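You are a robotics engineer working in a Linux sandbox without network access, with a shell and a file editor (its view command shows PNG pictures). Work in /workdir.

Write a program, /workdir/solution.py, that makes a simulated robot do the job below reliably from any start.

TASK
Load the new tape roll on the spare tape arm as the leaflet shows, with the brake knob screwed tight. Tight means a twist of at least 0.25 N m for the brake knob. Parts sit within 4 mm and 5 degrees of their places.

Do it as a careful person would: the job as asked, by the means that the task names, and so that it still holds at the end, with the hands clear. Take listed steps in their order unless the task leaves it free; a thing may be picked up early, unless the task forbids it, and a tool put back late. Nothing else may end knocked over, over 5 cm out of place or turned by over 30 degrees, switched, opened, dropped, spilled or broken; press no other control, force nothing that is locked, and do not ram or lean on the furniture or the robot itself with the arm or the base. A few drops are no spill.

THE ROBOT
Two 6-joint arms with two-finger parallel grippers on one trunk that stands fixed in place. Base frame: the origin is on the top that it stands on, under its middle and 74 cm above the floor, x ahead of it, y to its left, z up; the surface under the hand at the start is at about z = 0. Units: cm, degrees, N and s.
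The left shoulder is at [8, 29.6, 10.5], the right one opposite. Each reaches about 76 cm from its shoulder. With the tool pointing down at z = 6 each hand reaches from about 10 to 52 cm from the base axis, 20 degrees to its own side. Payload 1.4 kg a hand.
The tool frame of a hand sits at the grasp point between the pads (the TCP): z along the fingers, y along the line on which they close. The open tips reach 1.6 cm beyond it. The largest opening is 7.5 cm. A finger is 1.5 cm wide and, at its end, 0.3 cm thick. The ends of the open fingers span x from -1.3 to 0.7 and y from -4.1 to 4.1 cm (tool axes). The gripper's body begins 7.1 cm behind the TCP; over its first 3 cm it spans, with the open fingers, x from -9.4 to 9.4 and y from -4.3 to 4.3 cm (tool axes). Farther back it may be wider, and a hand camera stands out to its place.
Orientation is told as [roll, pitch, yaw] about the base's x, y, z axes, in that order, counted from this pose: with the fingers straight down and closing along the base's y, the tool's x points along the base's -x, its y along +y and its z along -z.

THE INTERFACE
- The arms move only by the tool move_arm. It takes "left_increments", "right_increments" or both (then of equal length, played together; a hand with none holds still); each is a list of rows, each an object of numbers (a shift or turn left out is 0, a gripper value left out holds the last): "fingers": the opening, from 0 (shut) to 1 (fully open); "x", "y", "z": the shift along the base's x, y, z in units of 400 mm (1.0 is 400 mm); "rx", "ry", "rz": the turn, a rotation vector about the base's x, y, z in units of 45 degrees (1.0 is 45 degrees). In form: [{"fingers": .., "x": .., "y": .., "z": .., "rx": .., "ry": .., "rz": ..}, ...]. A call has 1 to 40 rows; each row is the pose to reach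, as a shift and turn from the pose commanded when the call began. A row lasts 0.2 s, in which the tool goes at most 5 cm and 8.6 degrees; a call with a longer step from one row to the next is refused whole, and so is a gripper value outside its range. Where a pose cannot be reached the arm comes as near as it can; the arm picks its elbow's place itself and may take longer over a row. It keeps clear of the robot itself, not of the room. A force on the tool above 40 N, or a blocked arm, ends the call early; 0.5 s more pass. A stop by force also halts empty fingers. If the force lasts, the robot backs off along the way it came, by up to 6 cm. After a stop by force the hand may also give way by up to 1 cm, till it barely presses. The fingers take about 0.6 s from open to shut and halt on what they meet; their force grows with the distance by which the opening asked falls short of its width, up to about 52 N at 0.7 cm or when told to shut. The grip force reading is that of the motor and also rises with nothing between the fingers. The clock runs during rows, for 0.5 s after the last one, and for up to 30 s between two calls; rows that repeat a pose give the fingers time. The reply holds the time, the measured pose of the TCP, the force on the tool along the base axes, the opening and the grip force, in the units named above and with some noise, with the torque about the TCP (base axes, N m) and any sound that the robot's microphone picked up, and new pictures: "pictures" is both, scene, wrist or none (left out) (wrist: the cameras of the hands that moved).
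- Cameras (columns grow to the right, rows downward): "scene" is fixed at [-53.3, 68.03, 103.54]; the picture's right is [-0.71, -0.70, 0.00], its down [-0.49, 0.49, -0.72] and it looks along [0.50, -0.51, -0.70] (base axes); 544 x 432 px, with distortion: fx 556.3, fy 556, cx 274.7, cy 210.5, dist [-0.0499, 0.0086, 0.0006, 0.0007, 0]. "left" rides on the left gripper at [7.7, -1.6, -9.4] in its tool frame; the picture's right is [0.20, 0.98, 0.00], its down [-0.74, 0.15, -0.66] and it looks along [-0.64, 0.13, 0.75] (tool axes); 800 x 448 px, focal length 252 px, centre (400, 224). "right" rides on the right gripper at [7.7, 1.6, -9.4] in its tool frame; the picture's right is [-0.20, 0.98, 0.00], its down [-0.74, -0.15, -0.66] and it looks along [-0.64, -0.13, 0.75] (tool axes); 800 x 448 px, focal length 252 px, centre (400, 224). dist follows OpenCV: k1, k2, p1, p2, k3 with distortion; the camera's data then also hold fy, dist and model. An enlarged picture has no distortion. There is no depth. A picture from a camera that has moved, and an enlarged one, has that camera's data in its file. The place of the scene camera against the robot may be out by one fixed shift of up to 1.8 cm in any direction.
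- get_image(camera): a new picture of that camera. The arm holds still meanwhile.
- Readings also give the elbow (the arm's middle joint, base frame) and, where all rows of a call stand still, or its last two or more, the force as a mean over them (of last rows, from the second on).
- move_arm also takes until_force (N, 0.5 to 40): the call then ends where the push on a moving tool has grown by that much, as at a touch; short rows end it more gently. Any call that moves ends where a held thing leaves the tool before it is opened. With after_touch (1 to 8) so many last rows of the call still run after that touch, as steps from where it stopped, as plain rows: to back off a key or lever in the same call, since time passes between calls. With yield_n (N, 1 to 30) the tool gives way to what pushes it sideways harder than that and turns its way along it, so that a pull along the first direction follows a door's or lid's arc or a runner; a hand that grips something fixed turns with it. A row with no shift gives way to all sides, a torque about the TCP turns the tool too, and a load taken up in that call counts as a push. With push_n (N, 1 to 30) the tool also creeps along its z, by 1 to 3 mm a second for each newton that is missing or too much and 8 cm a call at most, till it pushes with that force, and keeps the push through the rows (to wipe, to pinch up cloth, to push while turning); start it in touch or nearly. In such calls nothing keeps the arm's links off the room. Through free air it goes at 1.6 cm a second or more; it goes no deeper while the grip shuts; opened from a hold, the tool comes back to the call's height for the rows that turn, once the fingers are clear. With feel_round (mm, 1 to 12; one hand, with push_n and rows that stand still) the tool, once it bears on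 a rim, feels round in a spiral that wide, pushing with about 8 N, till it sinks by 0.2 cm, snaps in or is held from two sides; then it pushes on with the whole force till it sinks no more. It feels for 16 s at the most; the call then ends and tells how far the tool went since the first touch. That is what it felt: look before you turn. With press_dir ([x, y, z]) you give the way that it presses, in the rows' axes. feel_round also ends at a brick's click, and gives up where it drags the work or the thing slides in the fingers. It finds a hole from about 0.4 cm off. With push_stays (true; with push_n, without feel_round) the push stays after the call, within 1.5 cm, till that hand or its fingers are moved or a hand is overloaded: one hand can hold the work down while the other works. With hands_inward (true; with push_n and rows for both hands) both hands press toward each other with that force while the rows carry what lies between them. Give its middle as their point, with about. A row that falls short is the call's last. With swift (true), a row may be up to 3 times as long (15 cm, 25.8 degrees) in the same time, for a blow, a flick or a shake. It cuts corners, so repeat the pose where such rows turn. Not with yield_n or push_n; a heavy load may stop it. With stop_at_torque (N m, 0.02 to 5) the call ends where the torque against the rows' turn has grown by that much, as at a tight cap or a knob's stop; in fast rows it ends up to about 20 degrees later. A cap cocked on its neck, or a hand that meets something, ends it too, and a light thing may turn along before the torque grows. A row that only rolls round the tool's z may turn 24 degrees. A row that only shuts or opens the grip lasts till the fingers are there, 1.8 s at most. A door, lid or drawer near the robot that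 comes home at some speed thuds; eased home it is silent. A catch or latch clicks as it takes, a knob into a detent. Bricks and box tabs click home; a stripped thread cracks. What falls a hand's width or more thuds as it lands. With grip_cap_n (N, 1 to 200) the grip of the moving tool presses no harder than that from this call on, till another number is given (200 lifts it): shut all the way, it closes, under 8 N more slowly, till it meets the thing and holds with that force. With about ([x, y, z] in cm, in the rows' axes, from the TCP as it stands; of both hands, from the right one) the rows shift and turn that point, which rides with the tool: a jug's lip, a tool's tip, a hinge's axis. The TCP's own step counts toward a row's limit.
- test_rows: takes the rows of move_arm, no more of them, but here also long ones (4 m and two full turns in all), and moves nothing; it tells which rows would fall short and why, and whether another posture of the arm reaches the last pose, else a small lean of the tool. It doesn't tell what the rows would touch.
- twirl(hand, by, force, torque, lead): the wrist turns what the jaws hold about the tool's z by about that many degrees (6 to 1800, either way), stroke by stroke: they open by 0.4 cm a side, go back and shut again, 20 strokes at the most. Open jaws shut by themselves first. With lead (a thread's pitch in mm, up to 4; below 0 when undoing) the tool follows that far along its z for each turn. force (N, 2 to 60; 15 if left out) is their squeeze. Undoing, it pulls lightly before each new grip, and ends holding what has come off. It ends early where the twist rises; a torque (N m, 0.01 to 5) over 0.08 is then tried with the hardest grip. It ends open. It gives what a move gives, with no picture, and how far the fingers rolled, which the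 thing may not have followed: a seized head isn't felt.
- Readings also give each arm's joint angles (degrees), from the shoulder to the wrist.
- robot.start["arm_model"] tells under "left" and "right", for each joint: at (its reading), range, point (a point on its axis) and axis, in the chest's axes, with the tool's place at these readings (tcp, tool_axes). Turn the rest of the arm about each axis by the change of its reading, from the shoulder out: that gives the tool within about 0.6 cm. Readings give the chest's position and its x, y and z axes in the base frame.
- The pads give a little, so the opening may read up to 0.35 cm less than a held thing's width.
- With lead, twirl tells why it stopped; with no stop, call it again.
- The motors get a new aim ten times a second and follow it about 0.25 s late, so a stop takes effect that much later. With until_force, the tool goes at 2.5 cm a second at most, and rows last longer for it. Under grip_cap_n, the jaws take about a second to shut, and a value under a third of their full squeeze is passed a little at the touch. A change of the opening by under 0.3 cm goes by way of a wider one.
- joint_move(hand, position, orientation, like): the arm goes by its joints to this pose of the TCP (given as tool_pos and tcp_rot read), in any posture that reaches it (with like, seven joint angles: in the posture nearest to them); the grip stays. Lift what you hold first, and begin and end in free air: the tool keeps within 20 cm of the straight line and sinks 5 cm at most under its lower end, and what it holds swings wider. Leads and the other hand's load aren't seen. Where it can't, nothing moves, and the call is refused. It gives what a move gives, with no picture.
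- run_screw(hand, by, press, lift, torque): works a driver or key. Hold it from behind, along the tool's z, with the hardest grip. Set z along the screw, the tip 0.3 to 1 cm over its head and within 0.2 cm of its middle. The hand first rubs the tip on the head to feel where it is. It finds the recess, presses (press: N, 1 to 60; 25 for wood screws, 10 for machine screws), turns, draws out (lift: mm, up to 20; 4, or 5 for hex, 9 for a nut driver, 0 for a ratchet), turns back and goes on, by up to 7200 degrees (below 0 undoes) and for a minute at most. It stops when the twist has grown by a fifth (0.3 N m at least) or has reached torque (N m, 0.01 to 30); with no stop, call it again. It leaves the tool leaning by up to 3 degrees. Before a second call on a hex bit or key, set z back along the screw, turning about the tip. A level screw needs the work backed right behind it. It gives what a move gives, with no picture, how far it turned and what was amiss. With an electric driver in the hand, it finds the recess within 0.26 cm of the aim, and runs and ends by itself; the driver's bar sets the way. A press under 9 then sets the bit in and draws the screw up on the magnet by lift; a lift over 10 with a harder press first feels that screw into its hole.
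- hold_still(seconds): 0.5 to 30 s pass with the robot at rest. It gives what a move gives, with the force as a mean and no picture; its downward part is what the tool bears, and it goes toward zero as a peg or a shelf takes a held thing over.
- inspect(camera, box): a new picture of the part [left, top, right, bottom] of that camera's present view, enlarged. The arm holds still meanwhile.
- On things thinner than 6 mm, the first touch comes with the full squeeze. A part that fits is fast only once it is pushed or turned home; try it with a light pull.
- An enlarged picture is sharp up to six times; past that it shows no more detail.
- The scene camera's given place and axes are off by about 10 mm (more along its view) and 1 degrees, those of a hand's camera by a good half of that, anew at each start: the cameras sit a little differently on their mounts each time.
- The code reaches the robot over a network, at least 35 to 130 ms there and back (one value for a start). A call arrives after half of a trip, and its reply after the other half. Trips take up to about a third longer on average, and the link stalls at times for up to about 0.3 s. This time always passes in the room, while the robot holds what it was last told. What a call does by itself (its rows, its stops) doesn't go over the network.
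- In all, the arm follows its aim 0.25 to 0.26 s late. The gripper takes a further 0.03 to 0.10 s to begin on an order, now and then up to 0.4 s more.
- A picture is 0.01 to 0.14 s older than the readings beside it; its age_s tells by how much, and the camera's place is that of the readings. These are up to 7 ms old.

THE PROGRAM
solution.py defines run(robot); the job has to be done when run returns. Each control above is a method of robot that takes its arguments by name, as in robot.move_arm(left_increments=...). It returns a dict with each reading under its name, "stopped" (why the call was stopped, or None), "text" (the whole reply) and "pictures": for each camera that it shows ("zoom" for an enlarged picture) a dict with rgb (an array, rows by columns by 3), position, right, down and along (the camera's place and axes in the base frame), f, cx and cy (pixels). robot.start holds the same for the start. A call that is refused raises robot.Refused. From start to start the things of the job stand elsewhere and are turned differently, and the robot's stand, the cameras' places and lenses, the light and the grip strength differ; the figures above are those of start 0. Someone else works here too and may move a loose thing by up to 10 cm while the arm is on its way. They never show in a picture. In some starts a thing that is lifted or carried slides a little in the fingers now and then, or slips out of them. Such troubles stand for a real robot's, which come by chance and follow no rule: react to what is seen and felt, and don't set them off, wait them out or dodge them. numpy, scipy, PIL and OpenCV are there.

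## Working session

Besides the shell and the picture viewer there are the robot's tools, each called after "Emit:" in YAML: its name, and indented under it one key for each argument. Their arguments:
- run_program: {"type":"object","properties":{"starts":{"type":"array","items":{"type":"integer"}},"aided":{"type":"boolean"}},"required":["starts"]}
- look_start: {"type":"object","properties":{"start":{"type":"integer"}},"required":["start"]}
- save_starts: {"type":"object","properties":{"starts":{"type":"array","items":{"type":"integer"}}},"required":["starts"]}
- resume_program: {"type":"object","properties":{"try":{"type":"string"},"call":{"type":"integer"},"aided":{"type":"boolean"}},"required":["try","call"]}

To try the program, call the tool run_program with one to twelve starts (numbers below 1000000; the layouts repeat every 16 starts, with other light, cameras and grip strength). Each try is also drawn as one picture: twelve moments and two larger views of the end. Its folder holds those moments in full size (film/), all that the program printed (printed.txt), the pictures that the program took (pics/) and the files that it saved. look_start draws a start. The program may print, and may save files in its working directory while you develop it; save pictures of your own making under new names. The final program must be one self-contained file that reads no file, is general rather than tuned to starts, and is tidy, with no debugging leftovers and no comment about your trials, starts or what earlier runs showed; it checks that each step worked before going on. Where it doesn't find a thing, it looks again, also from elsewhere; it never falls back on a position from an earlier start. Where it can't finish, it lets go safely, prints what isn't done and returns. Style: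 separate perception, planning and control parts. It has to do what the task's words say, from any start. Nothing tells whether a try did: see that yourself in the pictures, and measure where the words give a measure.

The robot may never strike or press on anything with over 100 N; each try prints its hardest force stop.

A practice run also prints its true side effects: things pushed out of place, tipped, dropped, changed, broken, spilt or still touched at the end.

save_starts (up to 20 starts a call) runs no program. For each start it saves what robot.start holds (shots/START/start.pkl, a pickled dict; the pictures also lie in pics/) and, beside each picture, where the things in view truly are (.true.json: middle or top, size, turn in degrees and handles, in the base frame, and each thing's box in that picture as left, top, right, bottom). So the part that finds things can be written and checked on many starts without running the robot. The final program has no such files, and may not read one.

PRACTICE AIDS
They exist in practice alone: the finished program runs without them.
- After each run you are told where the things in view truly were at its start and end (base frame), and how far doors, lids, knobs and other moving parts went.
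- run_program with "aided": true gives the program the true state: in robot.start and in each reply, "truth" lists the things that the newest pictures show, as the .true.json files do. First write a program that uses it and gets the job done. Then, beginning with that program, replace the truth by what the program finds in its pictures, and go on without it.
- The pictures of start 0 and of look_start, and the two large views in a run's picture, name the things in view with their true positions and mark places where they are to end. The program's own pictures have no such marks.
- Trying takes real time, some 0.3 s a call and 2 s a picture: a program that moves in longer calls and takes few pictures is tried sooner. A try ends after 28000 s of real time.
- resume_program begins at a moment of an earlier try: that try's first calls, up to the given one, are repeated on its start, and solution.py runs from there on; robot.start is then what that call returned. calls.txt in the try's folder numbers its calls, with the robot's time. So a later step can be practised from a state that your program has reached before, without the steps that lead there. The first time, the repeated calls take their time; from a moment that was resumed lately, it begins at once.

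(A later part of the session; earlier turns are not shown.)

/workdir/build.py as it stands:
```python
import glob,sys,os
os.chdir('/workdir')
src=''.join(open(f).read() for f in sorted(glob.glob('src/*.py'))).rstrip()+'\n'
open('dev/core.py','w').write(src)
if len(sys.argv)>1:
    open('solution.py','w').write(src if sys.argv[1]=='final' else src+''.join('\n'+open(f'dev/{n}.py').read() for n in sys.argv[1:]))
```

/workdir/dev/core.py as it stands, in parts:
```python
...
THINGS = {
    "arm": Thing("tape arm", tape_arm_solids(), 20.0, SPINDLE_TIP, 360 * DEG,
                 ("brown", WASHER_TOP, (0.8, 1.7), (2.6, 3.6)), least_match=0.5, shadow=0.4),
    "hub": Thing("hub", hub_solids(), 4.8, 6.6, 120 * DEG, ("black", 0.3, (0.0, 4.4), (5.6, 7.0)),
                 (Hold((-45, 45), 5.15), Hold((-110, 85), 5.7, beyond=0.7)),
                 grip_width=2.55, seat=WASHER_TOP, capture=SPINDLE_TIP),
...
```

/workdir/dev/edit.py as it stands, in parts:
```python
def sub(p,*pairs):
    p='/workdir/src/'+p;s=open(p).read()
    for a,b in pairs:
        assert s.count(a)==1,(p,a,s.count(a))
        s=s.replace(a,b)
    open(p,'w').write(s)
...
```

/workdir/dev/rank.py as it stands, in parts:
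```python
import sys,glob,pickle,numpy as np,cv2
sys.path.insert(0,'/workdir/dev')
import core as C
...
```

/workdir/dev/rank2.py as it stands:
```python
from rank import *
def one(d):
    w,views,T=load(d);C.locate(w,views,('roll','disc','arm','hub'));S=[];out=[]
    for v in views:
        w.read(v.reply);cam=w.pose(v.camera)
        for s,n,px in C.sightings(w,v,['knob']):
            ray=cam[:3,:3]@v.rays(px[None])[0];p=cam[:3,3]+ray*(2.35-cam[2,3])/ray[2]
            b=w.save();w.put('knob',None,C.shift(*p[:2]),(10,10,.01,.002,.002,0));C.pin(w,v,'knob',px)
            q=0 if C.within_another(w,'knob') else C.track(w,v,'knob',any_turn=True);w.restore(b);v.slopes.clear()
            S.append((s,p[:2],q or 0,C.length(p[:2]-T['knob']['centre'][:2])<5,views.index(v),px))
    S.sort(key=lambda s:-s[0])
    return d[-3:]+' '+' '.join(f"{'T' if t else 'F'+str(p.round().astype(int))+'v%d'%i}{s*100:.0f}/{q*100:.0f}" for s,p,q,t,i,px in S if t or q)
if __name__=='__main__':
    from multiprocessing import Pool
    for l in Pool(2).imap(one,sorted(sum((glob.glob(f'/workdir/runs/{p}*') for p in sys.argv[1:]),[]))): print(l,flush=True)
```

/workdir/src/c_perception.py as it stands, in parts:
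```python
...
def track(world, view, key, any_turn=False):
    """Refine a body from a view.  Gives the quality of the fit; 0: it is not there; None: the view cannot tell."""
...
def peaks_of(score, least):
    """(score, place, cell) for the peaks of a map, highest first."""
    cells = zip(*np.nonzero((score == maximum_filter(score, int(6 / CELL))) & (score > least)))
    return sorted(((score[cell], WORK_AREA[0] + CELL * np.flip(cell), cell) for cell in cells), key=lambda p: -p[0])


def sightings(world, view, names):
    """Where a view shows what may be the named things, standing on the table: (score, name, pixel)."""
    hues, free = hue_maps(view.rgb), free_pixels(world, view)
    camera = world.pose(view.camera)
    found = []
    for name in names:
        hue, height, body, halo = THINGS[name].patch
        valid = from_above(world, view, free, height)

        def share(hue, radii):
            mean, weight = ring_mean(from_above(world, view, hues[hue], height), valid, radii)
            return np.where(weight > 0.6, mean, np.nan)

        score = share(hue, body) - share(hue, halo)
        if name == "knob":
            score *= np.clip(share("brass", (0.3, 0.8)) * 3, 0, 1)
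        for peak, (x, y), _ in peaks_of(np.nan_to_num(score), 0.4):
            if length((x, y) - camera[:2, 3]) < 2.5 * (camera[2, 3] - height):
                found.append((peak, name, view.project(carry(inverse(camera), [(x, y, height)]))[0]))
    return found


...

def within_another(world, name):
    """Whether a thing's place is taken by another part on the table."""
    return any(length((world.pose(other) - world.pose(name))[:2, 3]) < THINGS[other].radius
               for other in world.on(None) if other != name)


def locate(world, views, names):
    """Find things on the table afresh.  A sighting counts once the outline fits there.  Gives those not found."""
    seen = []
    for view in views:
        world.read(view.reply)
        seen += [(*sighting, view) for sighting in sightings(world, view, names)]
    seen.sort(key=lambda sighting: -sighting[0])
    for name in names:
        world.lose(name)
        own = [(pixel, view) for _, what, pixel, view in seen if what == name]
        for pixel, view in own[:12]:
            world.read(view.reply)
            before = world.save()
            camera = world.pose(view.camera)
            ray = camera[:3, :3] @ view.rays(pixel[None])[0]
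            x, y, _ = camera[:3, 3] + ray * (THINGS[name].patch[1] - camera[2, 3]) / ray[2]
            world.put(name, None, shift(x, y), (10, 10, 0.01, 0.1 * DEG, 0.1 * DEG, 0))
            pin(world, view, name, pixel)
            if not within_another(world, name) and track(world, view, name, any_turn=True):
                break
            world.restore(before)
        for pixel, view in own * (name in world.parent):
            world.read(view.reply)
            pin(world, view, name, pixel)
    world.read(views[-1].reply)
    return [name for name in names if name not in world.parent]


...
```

```bash
cd /workdir && cat src/d_planning.py
```

```text
# ======================================================================================
# Planning: grips, places to look from, and ways that keep clear
# ======================================================================================

# Postures, the same for both arms: on the way up, for looking over the table, and for waiting.
RAISED = np.radians((-10, -25, 85, 80, 90, 0))
SURVEY = np.radians([*((turn, -5, 68, 83, 52, 112) for turn in (50, 20, -15, -50)),
                     (-15, -25, 75, 83, 90, 60), (-15, -25, 75, 83, 128, 112)])
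SURVEY_AGAIN = np.radians([*((turn, -25, 95, 80, 90, 0) for turn in (85, 55, 25, -5, -35, -65)),
                           (-65, -25, 75, 83, 52, 60), (-15, -5, 68, 83, 128, -112)])
WATCH = np.radians((-30, -5, 68, 83, 52, 112))
HOVER = SPINDLE_TIP + 1.6       # height of a part's underside as it comes over the spindle
FRONT = 37.0                    # beyond this the leaflet may stand, leaning back
STEP = 7.5 * DEG                # between the grips that are tried at the spindle
SPINDLE_TURNS, TABLE_TURNS = STEP * np.arange(-8, 9), 2 * STEP * np.arange(-7, 8)
START_STEPS = 5                 # steps by which the knob is started on its thread
ELBOW_ROOM = 2.5                # that a part needs beside it to be taken
LIMIT_MARGIN = 3 * DEG
JOINT_COST = np.array([1.0, 1.0, 0.8, 0.6, 0.5, 0.3])

OBSTACLES = {name: [Tube(thing.radius, 0, thing.height)] for name, thing in THINGS.items()}
OBSTACLES["hub"] = [Tube(4.8, 0, 0.3), Tube(3.8, 0, 4.7), Tube(1.3, 0, 6.6)]
OBSTACLES["disc"] = THINGS["disc"].solids
OBSTACLES["arm"] = [box((-2.8, 20), (-3, 3), (0, 3.4)), box((7, 17), (-5.5, 5.5), (0, 2.5)), Tube(0.6, 0, SPINDLE_TIP)]


class Blocked(Setback):
    """No clear way was found."""


def load_balls(name):
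    """Balls that fill a carried part, in its own frame."""
    layers = {"hub": ((4.0, 0.8, 0.85, 16), (2.0, 0.8, 0.85, 8), (0, 0.8, 0.85, 1), (2.0, 3.0, 1.9, 6)),
              "roll": ((6.0, 2.3, 2.4, 16), (7.1, 1.0, 1.1, 24), (4.8, 1.0, 1.1, 16)),
              "disc": ((4.4, 0.8, 0.85, 16), (2.4, 0.8, 0.85, 9), (0, 1.0, 1.05, 1)),
              "knob": ((1.2, 1.15, 1.2, 6), (0, 1.15, 1.2, 1))}[name]
    return np.vstack([np.c_[ring(r, z, count), np.full(count, size)] for r, z, size, count in layers])


def tallest(world):
    """The height of the tallest part that is not mounted or held; it may be pushed anywhere."""
    return max((THINGS[name].height for name in ORDER if world.parent.get(name) is None), default=0)


def loaded_balls(world, hand, postures, gap=None):
    """Balls that fill an arm and what it holds, for some postures."""
    centres, radii = world.balls(hand, postures, gap)
    for name in world.on(hand):
        load = load_balls(name)
        centres = np.concatenate([centres, carry(world.arm(hand, postures)[0] @ world.value[name], load[:, :3])], -2)
        radii = np.r_[radii, load[:, 3]]
    return centres, radii


def outreach(world, hand, postures):
    """For each posture, how far forward a board that leans back must stand to be clear of the arm and its load."""
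    centres, radii = loaded_balls(world, hand, postures)
    x, z = centres[..., 0] + radii, centres[..., 2]
    return np.where(z - radii < 28, x - 0.5 * z, 0).max(-1)


def clearance(world, hand, postures, gap=None, skip=(), others=None, floor=0.0):
    """For each posture, how far the arm and its load stay from everything else.

    Things named in `skip` don't count.  `others` are the postures of the other arm to keep clear of.
    The fingers and the load keep above the height `floor`.  Without one they are taken to be guided
    by close looks, and may come near the table and nearer to things.
    """
    centres, radii = loaded_balls(world, hand, postures, gap)
    upper_arm, moving, beyond_wrist = slice(6), slice(2, None), slice(len(LINKS), None)

    def apart(these, other_centres, other_radii):
        gaps = length(centres[..., these, None, :] - other_centres[..., None, :, :]) - other_radii
        return (gaps - radii[these, None]).min((-1, -2))

    heights = centres[..., 2] - radii
    foot, shoulder, wrist = (centres[..., ball, :2] for ball in (0, 1, ARM_BALLS))
    room = [heights[..., 2:BULKY_BALLS].min(-1) if floor is None else heights[..., moving].min(-1) - floor,
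            ((wrist - foot) * unit(shoulder - foot)).sum(-1) - 4.0,     # a wrist over the foot leaves the arm singular
            apart(moving, MAST_BALLS[:, :3], MAST_BALLS[:, 3]),
            apart(beyond_wrist, centres[..., upper_arm, :], radii[upper_arm]) - 1.5]
    for q in [None] if others is None else others:
        room.append(apart(moving, *world.balls(other_hand(hand), q)) - 1.0)
    if floor is None:
        radii[BULKY_BALLS:ALL_BALLS] -= 0.5
    for name, parent in world.parent.items():
        if parent != hand and name not in skip:
            local = carry(inverse(world.pose(name)), centres[..., moving, :])
            room += [(solid.distance(local) - radii[moving]).min(-1) for solid in OBSTACLES[name]]
    return np.min(room, axis=0)


def find_way(world, hand, goal, margin=2.5):
    """Postures from where the arm is to `goal`, joined by joint moves that keep clear."""
    start = world.q[hand]
    ends = np.array([start, goal])
    floor = tallest(world)
    end_room, end_places = clearance(world, hand, ends, floor=floor), world.arm(hand, ends)[0][:, :3, 3]
    end_fronts = outreach(world, hand, ends)

    def clear(postures):
        away = length(world.arm(hand, postures)[0][:, None, :3, 3] - end_places)
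        needed = np.minimum((end_room - 0.3 + 0.12 * away).min(1), margin)
        front = np.maximum((end_fronts + 0.5 - 0.12 * away).max(1), FRONT)
        return (clearance(world, hand, postures, floor=floor) > needed) & (outreach(world, hand, postures) < front)

    def passable(a, b):
        return clear(np.linspace(a, b, int(np.abs(b - a).max() / (1.5 * DEG)) + 3)).all()

    if passable(start, goal):
        return [goal]
    random = np.random.default_rng(1)
    limits = world.chain[hand].limits + (LIMIT_MARGIN, -LIMIT_MARGIN)
    for spread in (0.6, 1.0, 2.0):
        share = np.clip(random.uniform(-0.4, 1.4, (300, 1)), 0, 1)
        detour = spread * random.normal(size=(300, 6)) * np.radians([8, 16, 14, 12, 6, 6])
        nodes = np.clip(start + share * (goal - start) + detour, *limits.T)
        nodes = np.vstack([ends, nodes[clear(nodes)][:120]])
        cost = length((nodes[:, None] - nodes) * JOINT_COST) + 0.05
        checked = np.zeros(cost.shape, bool)
        for _ in range(400):
            before = shortest_path(cost, indices=0, return_predecessors=True)[1]
            if before[1] < 0:
                break
            route = [1]
            while route[0] != 0:
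                route.insert(0, before[route[0]])
            for a, b in zip(route, route[1:]):
                if not checked[a, b] and not passable(nodes[a], nodes[b]):
                    cost[a, b] = cost[b, a] = np.inf
                    break
                checked[a, b] = checked[b, a] = True
            else:
                return list(nodes[route[1:]])
    raise Blocked(f"no clear way for the {hand} arm")


def on_spindle(world, height):
    return world.pose("arm") @ shift(z=height)


def off_axis(world, pose):
    """How far a pose is from the spindle's axis."""
    return length((pose - world.pose("arm"))[:2, 3])


@dataclass
class Grip:
    """How a hand holds a part: pointing toward `azimuth`, and leaning by `tilt` against the part's axis."""
    name: str
    hand: str
    tilt: float
    side: int = 1       # where the fingers take the part by its wall: on which side
    azimuth: float = 0.0
    reference: np.ndarray = field(default_factory=frame)    # the frame in which the azimuth counts

    def hold(self):
        tilt = round(self.tilt / DEG)
        return min(THINGS[self.name].holds, key=lambda hold: abs(tilt - np.clip(tilt, *hold.tilts)))

    def opening(self):
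        return min(THINGS[self.name].grip_width + 2.6, FULL_GAP)

    def pose(self, place):
        """The tool's pose when the part has the pose `place`, whose turn does not count."""
        hold = self.hold()
        axes = turned((0, 0, self.azimuth)) @ turned((0, -self.tilt, 0)) @ np.diag([-1.0, 1, -1])
        tool = shift(z=hold.height) @ frame(axes=axes) @ shift(0, self.side * hold.offset, hold.beyond - FINGERTIP)
        return unspun(place, self.reference) @ tool

    def approach(self, world, place):
        """The pose, above whatever stands about, from which the fingers go straight in."""
        tool = self.pose(place)
        tip = (tool @ shift(z=FINGERTIP))[2, 3]
        rise = max(THINGS[self.name].span(place)[1], tallest(world)) + 2.8 - tip
        if off_axis(world, place) < 3 and lean(place) < 12 * DEG:
            return shift(z=max(rise, SPINDLE_TIP + 1.5 - tip)) @ tool
        return tool @ shift(z=-min(rise / max(-tool[2, 2], 0.1), 12))

    def way_out(self, world, place):
        """The poses through which a part is lifted from `place`: straight up at first."""
        thing, tool = THINGS[self.name], self.pose(place)
        if place[2, 3] < 0.3 and lean(place) < 2 * DEG:
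            return [shift(z=3) @ tool, shift(z=2) @ self.approach(world, place)]
        clear = HOVER if off_axis(world, place) < thing.radius + 3 else tallest(world) + 2
        return [shift(z=3) @ tool, shift(z=max(clear - thing.span(place)[0], 4)) @ tool]

    def in_and_out(self, world, place):
        return [self.pose(place), *between(self.pose(place), self.approach(world, place), 3),
                *self.way_out(world, place)]


def carrying_pose(world, grip, place):
    """The tool's pose that puts the part, as it truly sits in the fingers, at `place`."""
    held = world.value[grip.name]
    return unspun(place, grip.pose(place) @ held) @ inverse(held)


def bearing(world, hand, place):
    """The direction from an arm's foot to a place."""
    dx, dy, _ = place[:3, 3] - world.arm(hand)[1][0]
    return np.arctan2(dy, dx)


def aim_on_spindle(world, grip, height):
    """Where to hold a part.  A hand that presses down slides outward, so a part that catches easily is held short."""
    lead, outward = THINGS[grip.name].lead, bearing(world, grip.hand, world.pose("arm"))
    return shift(-lead * np.cos(outward), -lead * np.sin(outward)) @ on_spindle(world, height)


def posture_for(world, hand, poses, place):
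    """Postures for tool poses near `place`, in the arm's usual bend, and their margins."""
    inward = world.chain[hand].axes[0, 2]
    return world.posture(hand, poses, np.r_[inward * bearing(world, hand, place), np.radians([15, 85, 60, 90, 0])])


def rate_grips(world, grips, place, poses_of, skip):
    """The costs of some grips of one style, each of which must pass `poses_of(grip)` (infinite: not possible)."""
    hand, opening = grips[0].hand, grips[0].opening()
    poses = np.array([poses_of(grip) for grip in grips])
    q, margin = posture_for(world, hand, poses, place)
    margin = margin.min(1)
    corners = [(x, side * (opening / 2 + 0.3), z) for z, *edges in FINGER[:, :3] for x in edges for side in (1, -1)]
    able = (margin > LIMIT_MARGIN) & (carry(poses, corners)[..., 2].min((1, 2)) > 0.2)
    costs = np.full(len(grips), np.inf)
    if able.any():
        q = q[able]
        room = clearance(world, hand, q, opening, skip, [WATCH], floor=None).min(1)
        cost = (2 * np.maximum(1 - margin[able] / (12 * DEG), 0) + 3 * np.maximum(1 - room / 3, 0)
                + np.maximum(45 * DEG - q[..., 2].min(1), 0)
                + np.maximum(outreach(world, hand, q).max(1) - FRONT, 0) / 3)
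        costs[able] = np.where(room > 0.8, cost, np.inf)
    return costs


def rate_fan(world, style, place, turns, poses_of, skip):
    """The grips of one style, turned by `turns` from the bearing, and their costs."""
    ahead = bearing(world, style.hand, place)
    grips = [replace(style, azimuth=ahead + turn) for turn in turns]
    return grips, rate_grips(world, grips, place, poses_of, skip) + np.abs(turns) / (60 * DEG)


def table_grip(world, style, place):
    """The best grip of a style for taking or leaving a part at a place on the table: (cost, grip)."""
    grips, costs = rate_fan(world, style, place, TABLE_TURNS, lambda grip: grip.in_and_out(world, place), [style.name])
    return costs.min(), grips[costs.argmin()]


def spindle_grips(world, style, heights):
    """The grips of a style that can hold a part on the spindle at all of `heights`, and their costs."""
    places = [on_spindle(world, height) for height in heights]
    grips, costs = rate_fan(world, style, places[0], SPINDLE_TURNS, lambda grip: list(map(grip.pose, places)),
                            [*world.on("arm"), style.name, "arm"])
    if style.name == "roll":        # the finger in its core has to go down between two ribs of the hub
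        finger = np.array([grip.azimuth for grip in grips]) + style.side * 82 * DEG
        from_gap = np.abs(wrap(finger - heading(world.pose("hub")) - 60 * DEG, 120 * DEG))
        costs += np.where(from_gap < 22 * DEG, from_gap / (20 * DEG), np.inf)
    return grips, costs


def spindle_grip(world, style):
    """The best grip of a style for lowering a part onto the spindle: (cost, grip)."""
    grips, costs = spindle_grips(world, style, (HOVER + 1.5 * (style.name == "roll"), THINGS[style.name].seat - 0.5))
    if style.name == "knob":        # it has to be turned onto the thread before the fingers let go
        costs += np.r_[[np.inf] * START_STEPS, costs[:-START_STEPS]] / 2
    return costs.min(), grips[costs.argmin()]


def grip_styles(name, tilts=range(5, 50, 5)):
    """(cost, style) for the ways of holding a part at some tilts."""
    styles = (Grip(name, hand, tilt * DEG, side) for hand, tilt, side in product(HANDS, tilts, (1, -1)))
    return [(abs(style.tilt / DEG - 20) / 15, style) for style in styles if style.side == 1 or style.hold().offset]


def mishap_cost(grip, failed):
    """What makes a grip less welcome after others like it have failed."""
    return sum(1.5 if other.side == grip.side and abs(other.tilt - grip.tilt) < 7 * DEG else 0.5
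               for other in failed if (other.name, other.hand) == (grip.name, grip.hand))


def cheapest(plans):
    """The rest of the (cost, ...) tuple with the least cost; None if none is possible."""
    cost, *plan = min(plans, key=lambda plan: plan[0], default=(np.inf,))
    return plan if np.isfinite(cost) else None


def mounting_styles(world, name):
    """(cost, grip at the spindle) for every style in which a part can be mounted."""
    rated = [(cost, *spindle_grip(world, style)) for cost, style in grip_styles(name)]
    return [(cost + more, grip) for cost, more, grip in rated if np.isfinite(more)]


def plan_transfer(world, name, failed):
    """The grips with which one hand can take a part and mount it; None if no hand can."""
    plans = []
    for cost, at_spindle in mounting_styles(world, name):
        on_table = world.parent[name] is None
        more, at_start = table_grip(world, at_spindle, world.pose(name)) if on_table else (0, at_spindle)
        plans.append((cost + more + mishap_cost(at_start, failed), at_start, at_spindle))
    return cheapest(plans)


def rescue_grips(world, name):
    """(cost, grip) for the ways of taking a part that lies anyhow; the cheap ones can set it most nearly upright."""
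    place, holds = world.pose(name), THINGS[name].holds
    level = place @ spin(np.arctan2(place[2, 1], place[2, 0]))      # its y axis is level
    tilts = sorted({tilt for hold in holds for tilt in range(hold.tilts[0], hold.tilts[1] + 1, 5)})
    rated = []
    for cost, style in grip_styles(name, tilts):
        grips = [replace(style, azimuth=azimuth, reference=level) for azimuth in np.radians(range(0, 360, 15))]
        _, askew, steep = np.array([grip.pose(place)[2, :3] for grip in grips]).T
        usable = np.flatnonzero((steep < -0.5) & ((np.abs(askew) < 0.3) | (style.hold() is holds[0])))
        grips = [grips[k] for k in usable]
        if grips:
            costs = rate_grips(world, grips, place, lambda grip: grip.in_and_out(world, place), [name])
            rated += zip(cost + costs + 3 * np.abs(askew[usable]), grips)
    return rated


def plan_rescue(world, name, failed):
    """The grip with which to take a part that is astray, on the spindle or elsewhere; None if there is none."""
    rated = (mounting_styles if world.parent[name] == "arm" else rescue_grips)(world, name)
    plan = cheapest((cost + mishap_cost(grip, failed), grip) for cost, grip in rated)
    return plan and plan[0]


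def mounted_before(name):
    """The places that the parts before `name` will have, for `World.supposing`."""
    return {earlier: ("arm", shift(z=THINGS[earlier].seat)) for earlier in ORDER[:ORDER.index(name)]}


def in_the_way(world, name):
    """The later parts that lie too near the spindle to be lifted once `name` is on it."""
    count = ORDER.index(name) + 1
    widest = max(THINGS[mounted].radius for mounted in ORDER[:count])
    return [later for later in ORDER[count:]
            if off_axis(world, world.pose(later)) < widest + THINGS[later].radius + ELBOW_ROOM]


def crowding(world, name):
    """The other parts close beside or over one; for any of them on the spindle, the topmost there."""
    middles = {part: THINGS[part].middle(world.pose(part)) for part in ORDER if part in world.parent}
    near = [other for other in middles if other != name
            and length((middles[other] - middles[name])[:2]) < THINGS[other].radius + THINGS[name].radius + ELBOW_ROOM
            and THINGS[other].span(world.pose(other))[1] > middles[name][2]]
    topmost = max(world.on("arm"), key=ORDER.index, default=None)
    return [topmost if world.parent[other] == "arm" else other for other in near]


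def free_spots(world, name):
    """Places on the table with room all round for a part, nearest first."""
    radius = THINGS[name].radius
    spots = np.array([(x, y, 1.0) for x in np.arange(14, FRONT - radius - 2, 3) for y in np.arange(-45, 46, 3)])
    room = [length(spots[:, :2] - world.pose("arm")[:2, 3]) - THINGS["roll"].radius - 2,
            *(length(spots[:, :2] - world.arm(hand)[1][0, :2]) - 9 for hand in HANDS)]
    for other in ["arm", *world.on(None)]:
        if other != name:
            room += [solid.distance(carry(inverse(world.pose(other)), spots)) for solid in OBSTACLES[other]]
    spots = spots[np.min(room, axis=0) > radius + 4.5]
    return [shift(x, y) for x, y, _ in spots[np.argsort(length(spots - world.pose(name)[:3, 3]))]]


def plan_relay(world, name, failed):
    """Two grips and a spot: moving a part there lets one hand mount it in its turn.  None if there are none."""
    place = world.pose(name)
    takes = [(cost, *table_grip(world, style, place)) for cost, style in grip_styles(name, range(-10, 50, 5))]
    takes = [(cost + more + mishap_cost(grip, failed), grip) for cost, more, grip in takes if np.isfinite(more)]
    takes.sort(key=lambda take: take[0])
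    if not takes:
        return None
    later = {earlier: place for earlier, place in mounted_before(name).items() if world.parent.get(earlier) != "arm"}
    with world.supposing(**later):
        styles = sorted(mounting_styles(world, name), key=lambda style: style[0])[:4]
    for limit in (1.5, np.inf):
        for spot in free_spots(world, name)[:80]:
            with world.supposing(**later, **{name: (None, spot)}):
                if min((table_grip(world, style, spot)[0] for _, style in styles), default=np.inf) >= limit:
                    continue
            for _, at_table in takes[:6]:
                cost, at_spot = table_grip(world, at_table, spot)
                if cost < 2 * limit:
                    return at_table, at_spot, spot
    return None


def resting_pose(grip, spot, slant):
    """The pose of a part that touches the table at a spot while it leans by `slant` about the closing line."""
    pose = spot @ frame(axes=turned(slant * grip.pose(spot)[:3, 1]))
    return shift(z=-THINGS[grip.name].span(pose)[0]) @ pose


def plan_set_down(world, name):
    """A grip and a pose on the table in which a held part can be left as nearly upright as the hand allows."""
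    held = world.value[name]
    style = Grip(name, world.parent[name], np.arctan2(-held[0, 2], -held[2, 2]), 1 if held[1, 3] < 0 else -1)
    spots = free_spots(world, name)[:120:3]
    slants = dict.fromkeys(style.tilt - np.clip(style.tilt, -most, most) for most in np.radians(range(65, 20, -4)))
    for slant, spot in product(slants, spots):
        def poses_of(grip):
            place = resting_pose(grip, spot, slant)
            return [*(carrying_pose(world, grip, shift(z=z) @ place) for z in (0, tallest(world) + 3)),
                    grip.approach(world, place)]

        grips, costs = rate_fan(world, style, spot, TABLE_TURNS, poses_of, [name])
        if costs.min() < 5:
            return grips[costs.argmin()], resting_pose(grips[costs.argmin()], spot, slant)
    raise Setback(f"no free place for the {THINGS[name].title}")


def plan_strokes(world):
    """The grip in the middle of the widest easy arc for turning the knob, and how far that reaches to each side."""
    plans = []
    for cost, style in grip_styles("knob"):
        grips, low = spindle_grips(world, style, (THREAD_START + 0.5, THINGS["knob"].seat - 0.5))
        _, high = spindle_grips(world, style, (HOVER,))
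        plans += [(cost + high[k] + low[k - n:k + n + 1].max() - n, grips[k], n * STEP)
                  for n in range(3, 9) for k in range(n, len(grips) - n)]
    if not cheapest(plans):
        raise Setback("no hand can turn the knob")
    return cheapest(plans)


def viewpoint(world, hand, points, elevation, others=None, across=None):
    """A posture from which a hand's camera has `points` in clear sight, from about `elevation`.

    It keeps clear of the other arm at `others`, and looks across the level direction `across`.
    If there is none, the camera has to do with the view from where the arm waits.
    """
    random = np.random.default_rng(2)
    q = random.uniform(*np.radians([(-70, -70, 40, -20, 45, -110), (110, 45, 140, 84, 135, 110)]), (30000, 6))
    mount = world.value[hand, "mount"]
    tool = world.arm(hand, q)[0]
    eyes = (tool @ mount)[:, :3, 3]
    sight = np.mean(points, 0) - eyes
    rise = np.arcsin(-unit(sight)[:, 2])
    cost = (np.abs(rise - elevation) / (12 * DEG) + np.abs(length(sight) - 22) / 6
            + length((q - world.q[hand]) * JOINT_COST) / 1.5)
    if across is not None:
        cost += 3 * np.abs(unit(sight[:, :2]) @ unit(across[:2]))
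    in_tool = np.einsum("npi,nij->npj", points - tool[:, None, :3, 3], tool[:, :3, :3])
    seen = carry(inverse(mount), in_tool)
    framed = np.flatnonzero((np.abs(seen[..., :2]) < seen[..., 2:] * (1.35, 0.8)).all((1, 2)))
    framed = framed[np.argsort(cost[framed])][:4000]
    rays = (in_tool[framed] - mount[:3, 3]).reshape(-1, 3)
    hidden = np.isfinite(HAND_SHADE.hit(mount[:3, 3], rays)).reshape(len(framed), -1).any(1)
    best = []
    for some in np.array_split(framed[~hidden], 8):
        if len(best) < 200:
            best += list(some[(clearance(world, hand, q[some], others=others, floor=tallest(world)) > 3.5)
                              & (outreach(world, hand, q[some]) < FRONT)])
    if not best:
        return WATCH
    q, eyes, cost = q[best], eyes[best, None], cost[best]
    for other in [None] if others is None else others:
        centres, radii = (column[:BULKY_BALLS] for column in world.balls(other_hand(hand), other))
        lines = points - eyes
        share = np.clip(np.einsum("npi,nbi->npb", lines, centres - eyes) / (lines ** 2).sum(-1)[..., None], 0, 1)
        miss = length(eyes[:, None] + share[..., None] * lines[:, :, None] - centres)
        cost += 4 * (miss < radii).any(2).mean(1)
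    return q[cost.argmin()]
```

```bash
cd /workdir && cat > tmp/s.py <<'EOF'
import sys; sys.path.insert(0,'/workdir/dev')
from edit import *
sub('c_perception',
("""            if not within_another(world, name) and track(world, view, name, any_turn=True):
                break
""","""            quality = 0 if within_another(world, name) else track(world, view, name, any_turn=True)
            if quality and quality > THINGS[name].least_match + FIRST_SIGHT:
                break
"""),
("peaks_of(np.nan_to_num(score), 0.4)","peaks_of(np.nan_to_num(score), 0.32)"),
("""def within_another(""","""FIRST_SIGHT = 0.13      # how much better an outline must fit to find a thing afresh than to follow it


def within_another("""))
EOF
cat dev/edit.py; python tmp/s.py; python build.py; cd dev;  time OMP_NUM_THREADS=1 python rank2.py 036 037 038 039
```

```text
def sub(p,*pairs):
    p='/workdir/src/'+p;s=open(p).read()
    for a,b in pairs:
        assert s.count(a)==1,(p,a,s.count(a))
        s=s.replace(a,b)
    open(p,'w').write(s)
def swap(p,start,end,new):
    p='/workdir/src/'+p;s=open(p).read()
    i=s.index(start);j=s.index(end,i) if end else len(s)
    open(p,'w').write(s[:i]+new+s[j:])
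204 T60/88
300 T65/77 T50/81
301 T66/80 T57/81 T56/80 T52/89 T50/86 T44/81
302 T64/74 T61/76 T58/82 T58/82 T53/84
303 T66/80 T65/84 T61/86 T58/77 T45/83
304 T76/78 T70/79 T68/69 T57/83 T51/84
305 T68/88 T60/86 T60/86 T55/84 T46/79
306 T79/78 T62/85 T61/83
307 T64/87 T53/85 T45/83
308 T83/86 T71/79 T57/82 T55/80 T49/85
309 T82/75 T54/75 T47/86
310 T48/82 T46/75
311 T52/82 T48/82 T47/82 T45/86
312 T71/82 T66/83 T63/85 T58/80 T58/90 T52/79
313 T83/88 T70/88 T52/77 T50/85 T42/82
314 T67/83 T63/86 T62/85 T60/81 T53/84 T47/89
315 T54/93 T53/90 T51/81 T51/85 T49/85 T47/85
316 T59/88
317 T66/85 T64/88 T54/87 T54/85 T51/82
318 T69/81 T62/80 T55/85 T50/79 F[58 24]v848/59 T43/87
319 T61/84 T58/82 T46/79 T45/79 T43/80 T42/74
320 T67/88 T65/83 T46/80 T43/85
321 T52/87 T50/81 T45/80
322 T50/79
323 T71/80 T55/80 T53/76
324 T58/79 T54/78 T53/82 T47/79
325 T66/77 T58/75 T42/86
326 T65/88 T63/78 T48/83 T42/82
327 T66/83 T51/77 T49/86 T49/82
328 T73/86 T71/83 T70/81 T61/89 T50/84 T44/79
329 T80/90 T59/81 T58/81 T51/77 T48/88
330 T68/83 T50/87 T47/86 T47/83 T45/81
331 T62/86 T57/83 T54/79 T46/86 T42/93 T40/81
332 T73/81 T49/82 T49/81
333 T77/89 T70/89 T66/84 T61/86 T47/82
334 F[57 24]v843/61 T40/87
335 T71/86 T61/79 T59/81 T59/85 T53/79
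336 T65/90 T45/83
337 T52/84 T46/88 T45/84 T43/83
338 T78/81 T66/87 T53/87
339 T53/85 T48/84 T47/82 T42/88
340 T61/80 T50/74 T49/65 T48/85 T47/82 T43/78
341 T60/79 T51/84 T48/84
342 T66/78 T63/86 T46/81
343 T60/81 T56/83 T45/80 T43/79 T42/76
344 T69/83 T63/83 T61/89 T52/81 T51/80 T46/75
345 T65/88 T61/89 T56/84 T54/80 T45/86 T42/82
346 T70/79 T68/86 T64/88 T55/86 T54/82 T49/81Traceback (most recent call last):
  File "/workdir/tmp/s.py", line 3, in <module>
    sub('c_perception',
    ~~~^^^^^^^^^^^^^^^^
    ("""            if not within_another(world, name) and track(world, view, name, any_turn=True):
    ^^^^^^^^^^^^^^^^^^^^^^^^^^^^^^^^^^^^^^^^^^^^^^^^^^^^^^^^^^^^^^^^^^^^^^^^^^^^^^^^^^^^^^^^^^^^^^^
    ...<8 lines>...
    
    
    def within_another("""))
    ^^^^^^^^^^^^^^^^^^^^^^^^
  File "/workdir/dev/edit.py", line 2, in sub
    p='/workdir/src/'+p;s=open(p).read()
                          ~~~~^^^
FileNotFoundError: [Errno 2] No such file or directory: '/workdir/src/c_perception'

real	2m47.045s
user	5m15.920s
sys	0m11.960s
```

```bash
cd /workdir && sed -i "s/sub('c_perception',/sub('c_perception.py',/" tmp/s.py && python tmp/s.py && python build.py devlog && cd dev && time OMP_NUM_THREADS=1 python rank2.py 036 037 038 039
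```

```text
204 T59/87
300 T65/77 T50/82
301 T66/80 T57/80 T56/81 T52/88 T50/85 T45/81
302 T63/75 T61/75 T58/82 T57/82 T54/84
303 T65/80 T65/84 T62/86 T58/77 T45/83 T37/86
304 T78/80 T77/82 T67/70 T56/83 T51/83 T39/86
305 T68/88 T63/86 T63/86 T56/84 T45/79
306 T79/78 T63/84 T61/84 F[55 50]v734/56
307 T60/87 T53/86 T45/83 T38/74
308 T83/85 T71/78 T57/82 T55/81 T49/85 F[31 -1]v634/65
309 T82/74 T53/73 T47/86 T35/81
310 T50/74 T50/80 T43/81
311 T52/82 T48/82 T46/83 T45/85
312 T70/83 T67/83 T63/85 T58/80 T58/90 T51/79
313 T83/88 T70/88 T52/79 T50/85 T42/82
314 T68/82 T63/85 T62/86 T60/81 T53/84 T47/89
315 T53/93 T53/89 T51/81 T50/85 T49/85 T47/85 T37/87
316 T58/88
317 T67/85 T63/88 T54/82 T52/84 T50/87
318 T68/80 T62/79 T55/85 T51/80 T44/87 T38/87
319 T62/83 T57/82 T46/80 T44/79 T43/81 T42/73
320 T67/88 T65/82 T46/80 T43/85 T36/81
321 F[63 25]v783/57 T52/87 T50/82 T45/81 T37/83 T35/86
322 T52/80 F[55 53]v739/61
323 T71/80 T55/80 T52/77 F[32  9]v644/60
324 T58/79 T54/78 T53/82 T47/79
325 T62/77 T56/76 T46/86 T39/84
326 T66/89 T63/78 T48/83 T40/81
327 T66/82 T51/77 T49/85 T49/82
328 T73/86 T71/83 T70/82 T61/89 T50/84 T44/78
329 T77/90 T58/80 T57/81 T51/77 T51/88 T37/86
330 T66/83 T48/87 T47/86 T46/83 T42/81 F[59 52]v734/60 T33/83
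331 T58/86 T56/83 T54/78 T46/86 T40/81 T40/93 T35/84
332 T73/80 T49/81 T49/82
333 T78/89 T67/89 T62/84 T58/86 T47/82
334 F[57 24]v842/62 T41/87 T35/84
335 T67/87 T64/80 T60/85 T55/81 T53/79 T38/84
336 T69/90 T47/83 T38/78 T38/87 T34/80 T33/75
337 T51/84 T46/88 T45/84 T42/83 T33/85
338 T77/79 T69/87 T49/87
339 T53/85 T48/83 T48/82 T42/87
340 T61/80 T50/74 T49/64 T47/85 T47/83 T43/76 T35/85
341 T60/79 T51/84 T48/84
342 T66/78 T64/87 T46/81 T40/77 T38/86
343 T60/80 T57/83 T45/80 T43/80 T42/75
344 T69/83 T63/83 T61/89 T51/81 T51/81 T46/75
345 T65/88 T61/89 T54/80 T54/84 T45/86 T41/82 T38/77
346 T70/78 T68/86 T63/88 T56/86 T54/82 T49/81
real	2m40.278s
user	5m1.886s
sys	0m11.756s
```

Emit:
run_program:
  starts: [204,211,321,334,202,208,105,117,107,322,316,310]
  aided: true

```text
start 204: the program ran to its end; ended at 798 s after 371 calls; force stops 0; side effects: none; picture: runs/040_start204/film.png
truly, at the start (base frame, cm): ribbed roll hub middle [22.8, -4.9, 3.3], turned -91.0 degrees; new sealer tape roll middle [22.2, 46.6, 2.4], turned -138.0 degrees; keeper disc middle [17.9, 10.4, 1.0], turned -48.0 degrees; leaflet middle [55.6, 53.9, 13.3], turned -108.0 degrees
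truly, at the end (base frame, cm): new sealer tape roll middle [31.1, 20.0, 5.9], turned 142.0 degrees; keeper disc middle [31.0, 20.0, 9.3], turned 18.0 degrees; brake knob middle [31.0, 20.0, 11.4], turned 156.0 degrees; leaflet middle [55.6, 53.9, 13.3], turned -108.0 degrees
[34] Setback: something has been moved.
[371] Done: all four parts are in their places, and the brake knob took 0.53 N m.

start 211: the program ran to its end; ended at 797 s after 384 calls; force stops 0; side effects: none; picture: runs/040_start211/film.png
truly, at the start (base frame, cm): ribbed roll hub middle [46.9, -30.4, 3.3], turned 31.0 degrees; new sealer tape roll middle [38.4, 24.5, 2.4], turned -43.0 degrees; keeper disc middle [12.4, 9.7, 1.0], turned 121.0 degrees; brake knob middle [20.4, -14.9, 1.2], turned -130.0 degrees; leaflet middle [63.4, 38.9, 13.3], turned -90.0 degrees
truly, at the end (base frame, cm): new sealer tape roll middle [31.0, 9.9, 5.9], turned -94.0 degrees; keeper disc middle [31.0, 9.9, 9.3], turned 98.0 degrees; brake knob middle [31.0, 10.0, 11.4], turned -122.0 degrees; leaflet middle [63.4, 38.9, 13.3], turned -90.0 degrees
[94] Setback: the right arm stopped: out of reach.
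[216] Setback: something has been moved.
[384] Done: all four parts are in their places, and the brake knob took 0.56 N m.

start 321: the program ran to its end; ended at 788 s after 363 calls; force stops 0; side effects: none; picture: runs/040_start321/film.png
truly, at the start (base frame, cm): ribbed roll hub middle [24.5, -30.9, 3.3], turned -147.0 degrees; new sealer tape roll middle [18.1, 4.7, 2.4], turned 111.0 degrees; keeper disc middle [31.1, -52.2, 1.0], turned 60.0 degrees; brake knob middle [21.7, -18.3, 1.2], turned 89.0 degrees; leaflet middle [52.2, 10.0, 13.3], turned -79.0 degrees
truly, at the end (base frame, cm): ribbed roll hub middle [31.0, -20.0, 6.4], turned -81.0 degrees; new sealer tape roll middle [31.0, -20.0, 5.9], turned 63.0 degrees; keeper disc middle [31.0, -20.0, 9.3], turned 120.0 degrees; brake knob middle [31.0, -20.0, 11.4], turned 109.0 degrees; leaflet middle [52.2, 10.0, 13.3], turned -79.0 degrees
[363] Done: all four parts are in their places, and the brake knob took 0.51 N m.

start 334: the program ran to its end; ended at 758 s after 367 calls; force stops 0; side effects: none; picture: runs/040_start334/film.png
truly, at the start (base frame, cm): ribbed roll hub middle [30.2, -34.8, 3.3], turned -122.0 degrees; new sealer tape roll middle [32.6, 7.3, 2.4], turned -169.0 degrees; keeper disc middle [36.8, -57.1, 1.0], turned -105.0 degrees; brake knob middle [21.0, -12.1, 1.2], turned -172.0 degrees; leaflet middle [59.6, 12.5, 13.3], turned -80.0 degrees
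truly, at the end (base frame, cm): new sealer tape roll middle [31.0, -14.9, 5.9], turned -176.0 degrees; keeper disc middle [31.0, -15.0, 9.3], turned -31.0 degrees; brake knob middle [31.0, -15.0, 11.4], turned 127.0 degrees; leaflet middle [59.6, 12.5, 13.3], turned -80.0 degrees
[367] Done: all four parts are in their places, and the brake knob took 0.60 N m.

start 202: the program ran to its end; ended at 671 s after 331 calls; force stops 0; side effects: none; picture: runs/040_start202/film.png
truly, at the start (base frame, cm): ribbed roll hub middle [18.4, -1.4, 3.3], turned -177.0 degrees; new sealer tape roll middle [31.1, 36.3, 2.4], turned -115.0 degrees; keeper disc middle [18.7, -19.4, 1.0], turned -51.0 degrees; brake knob middle [44.0, -2.7, 1.2], turned 40.0 degrees; leaflet middle [57.7, 37.0, 13.3], turned -97.0 degrees
truly, at the end (base frame, cm): new sealer tape roll middle [31.1, 10.0, 5.9], turned -170.0 degrees; keeper disc middle [31.0, 10.0, 9.3], turned -13.0 degrees; brake knob middle [31.0, 10.0, 11.4], turned 53.0 degrees; leaflet middle [57.7, 37.0, 13.3], turned -97.0 degrees
[331] Done: all four parts are in their places, and the brake knob took 0.53 N m.

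start 208: the program ran to its end; ended at 709 s after 332 calls; force stops 0; side effects: none; picture: runs/040_start208/film.png
truly, at the start (base frame, cm): ribbed roll hub middle [21.0, -14.2, 3.3], turned 172.0 degrees; new sealer tape roll middle [22.4, 35.8, 2.4], turned 163.0 degrees; keeper disc middle [23.9, -43.0, 1.0], turned 48.0 degrees; brake knob middle [28.4, 10.7, 1.2], turned 16.0 degrees; leaflet middle [49.2, 14.8, 13.3], turned -87.0 degrees
truly, at the end (base frame, cm): new sealer tape roll middle [21.0, -0.1, 5.9], turned 54.0 degrees; keeper disc middle [20.9, 0.0, 9.3], turned -170.0 degrees; brake knob middle [21.0, 0.0, 11.4], turned 34.0 degrees; leaflet middle [49.2, 14.8, 13.3], turned -87.0 degrees
[332] Done: all four parts are in their places, and the brake knob took 0.56 N m.

start 105: the program ran to its end; ended at 728 s after 353 calls; force stops 0; side effects: none; picture: runs/040_start105/film.png
truly, at the start (base frame, cm): ribbed roll hub middle [19.5, -21.8, 3.3], turned 108.0 degrees; new sealer tape roll middle [34.9, 39.5, 2.4], turned -119.0 degrees; keeper disc middle [37.2, -45.1, 1.0], turned -164.0 degrees; brake knob middle [16.7, 6.3, 1.2], turned -134.0 degrees; leaflet middle [59.7, 30.1, 13.3], turned -91.0 degrees
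truly, at the end (base frame, cm): new sealer tape roll middle [31.0, 0.0, 5.9], turned 137.0 degrees; keeper disc middle [31.0, 0.1, 9.3], turned -102.0 degrees; brake knob middle [31.0, 0.0, 11.4], turned 168.0 degrees; leaflet middle [59.7, 30.1, 13.3], turned -91.0 degrees
[353] Done: all four parts are in their places, and the brake knob took 0.50 N m.

start 117: the program ran to its end; ended at 760 s after 375 calls; force stops 0; side effects: none; picture: runs/040_start117/film.png
truly, at the start (base frame, cm): ribbed roll hub middle [21.6, -19.3, 3.3], turned 85.0 degrees; new sealer tape roll middle [29.6, 10.5, 2.4], turned 51.0 degrees; keeper disc middle [34.4, -33.6, 1.0], turned -75.0 degrees; brake knob middle [31.4, -20.1, 1.2], turned -60.0 degrees; leaflet middle [58.5, 18.9, 13.3], turned -91.0 degrees
truly, at the end (base frame, cm): ribbed roll hub middle [31.0, -10.0, 6.4], turned 99.0 degrees; new sealer tape roll middle [31.0, -10.1, 5.9], turned 47.0 degrees; keeper disc middle [30.9, -10.0, 9.3], turned -31.0 degrees; brake knob middle [31.0, -10.0, 11.4], turned -153.0 degrees; leaflet middle [58.5, 18.9, 13.3], turned -91.0 degrees
[375] Done: all four parts are in their places, and the brake knob took 0.58 N m.

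start 107: the program ran to its end; ended at 131 s after 67 calls; force stops 0; side effects: none; picture: runs/040_start107/film.png
truly, at the start (base frame, cm): ribbed roll hub middle [18.2, -36.4, 3.3], turned -109.0 degrees; new sealer tape roll middle [25.1, 16.8, 2.4], turned -83.0 degrees; keeper disc middle [23.9, -60.0, 1.0], turned -99.0 degrees; brake knob middle [23.2, -4.9, 1.2], turned 34.0 degrees; leaflet middle [49.0, 9.8, 13.3], turned -85.0 degrees
truly, at the end (base frame, cm): ribbed roll hub middle [18.0, -29.5, 3.3], turned -106.0 degrees; new sealer tape roll middle [25.1, 16.8, 2.4], turned -83.0 degrees; keeper disc middle [23.9, -60.0, 1.0], turned -99.0 degrees; brake knob middle [23.2, -4.9, 1.2], turned 34.0 degrees; leaflet middle [49.0, 9.8, 13.3], turned -85.0 degrees
[34] Setback: something has been moved.
[39] Setback: no hand can take the hub where it lies.
[43] Setback: no hand can take the hub where it lies.
[47] Setback: no hand can take the hub where it lies.
[51] Setback: no hand can take the hub where it lies.
[55] Setback: no hand can take the hub where it lies.
[59] Setback: no hand can take the hub where it lies.
[63] Setback: no hand can take the hub where it lies.
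[67] Not done: the hub is not in its place; the tape roll is not in its place; the keeper disc is not in its place; the brake knob is not in its place; the brake knob is not tight.

start 322: the program ran to its end; ended at 660 s after 320 calls; force stops 0; side effects: none; picture: runs/040_start322/film.png
truly, at the start (base frame, cm): ribbed roll hub middle [30.8, -1.0, 3.3], turned 140.0 degrees; new sealer tape roll middle [29.5, 41.9, 2.4], turned -85.0 degrees; keeper disc middle [5.7, -13.7, 1.0], turned -28.0 degrees; brake knob middle [33.5, -21.7, 1.2], turned -52.0 degrees; leaflet middle [57.0, 37.4, 13.3], turned -87.0 degrees
truly, at the end (base frame, cm): new sealer tape roll middle [26.1, 15.1, 5.9], turned 158.0 degrees; keeper disc middle [26.0, 15.0, 9.3], turned 40.0 degrees; brake knob middle [26.0, 15.0, 11.4], turned -21.0 degrees; leaflet middle [57.0, 37.4, 13.3], turned -87.0 degrees
[320] Done: all four parts are in their places, and the brake knob took 0.52 N m.

start 316: the program ran to its end; ended at 743 s after 352 calls; force stops 0; side effects: none; picture: runs/040_start316/film.png
truly, at the start (base frame, cm): ribbed roll hub middle [22.8, -4.9, 3.3], turned -91.0 degrees; new sealer tape roll middle [22.2, 46.6, 2.4], turned -138.0 degrees; keeper disc middle [17.9, 10.4, 1.0], turned -48.0 degrees; brake knob middle [24.1, 26.9, 1.2], turned 166.0 degrees; leaflet middle [55.6, 53.9, 13.3], turned -108.0 degrees
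truly, at the end (base frame, cm): new sealer tape roll middle [31.1, 20.0, 5.9], turned 136.0 degrees; keeper disc middle [31.0, 20.0, 9.3], turned 18.0 degrees; brake knob middle [31.0, 20.0, 11.4], turned 153.0 degrees; leaflet middle [55.6, 53.9, 13.3], turned -108.0 degrees
[352] Done: all four parts are in their places, and the brake knob took 0.53 N m.

start 310: the program ran to its end; ended at 963 s after 492 calls; force stops 0; side effects: none; picture: runs/040_start310/film.png
truly, at the start (base frame, cm): ribbed roll hub middle [13.2, -11.1, 3.3], turned 151.0 degrees; new sealer tape roll middle [21.8, 14.0, 2.4], turned 0.0 degrees; keeper disc middle [27.8, -23.3, 1.0], turned 22.0 degrees; brake knob middle [41.0, -13.9, 1.2], turned 61.0 degrees; leaflet middle [53.4, 33.3, 13.3], turned -107.0 degrees
truly, at the end (base frame, cm): new sealer tape roll middle [31.1, 0.0, 5.9], turned -43.0 degrees; keeper disc middle [31.0, 0.0, 9.3], turned 101.0 degrees; brake knob middle [31.0, 0.0, 11.4], turned 54.0 degrees; leaflet middle [53.4, 33.3, 13.3], turned -107.0 degrees
[43] Setback: the hub slipped out of the fingers.
[114] Setback: something has been moved.
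[131] Setback: the hub slipped out of the fingers.
[492] Done: all four parts are in their places, and the brake knob took 0.60 N m.
```

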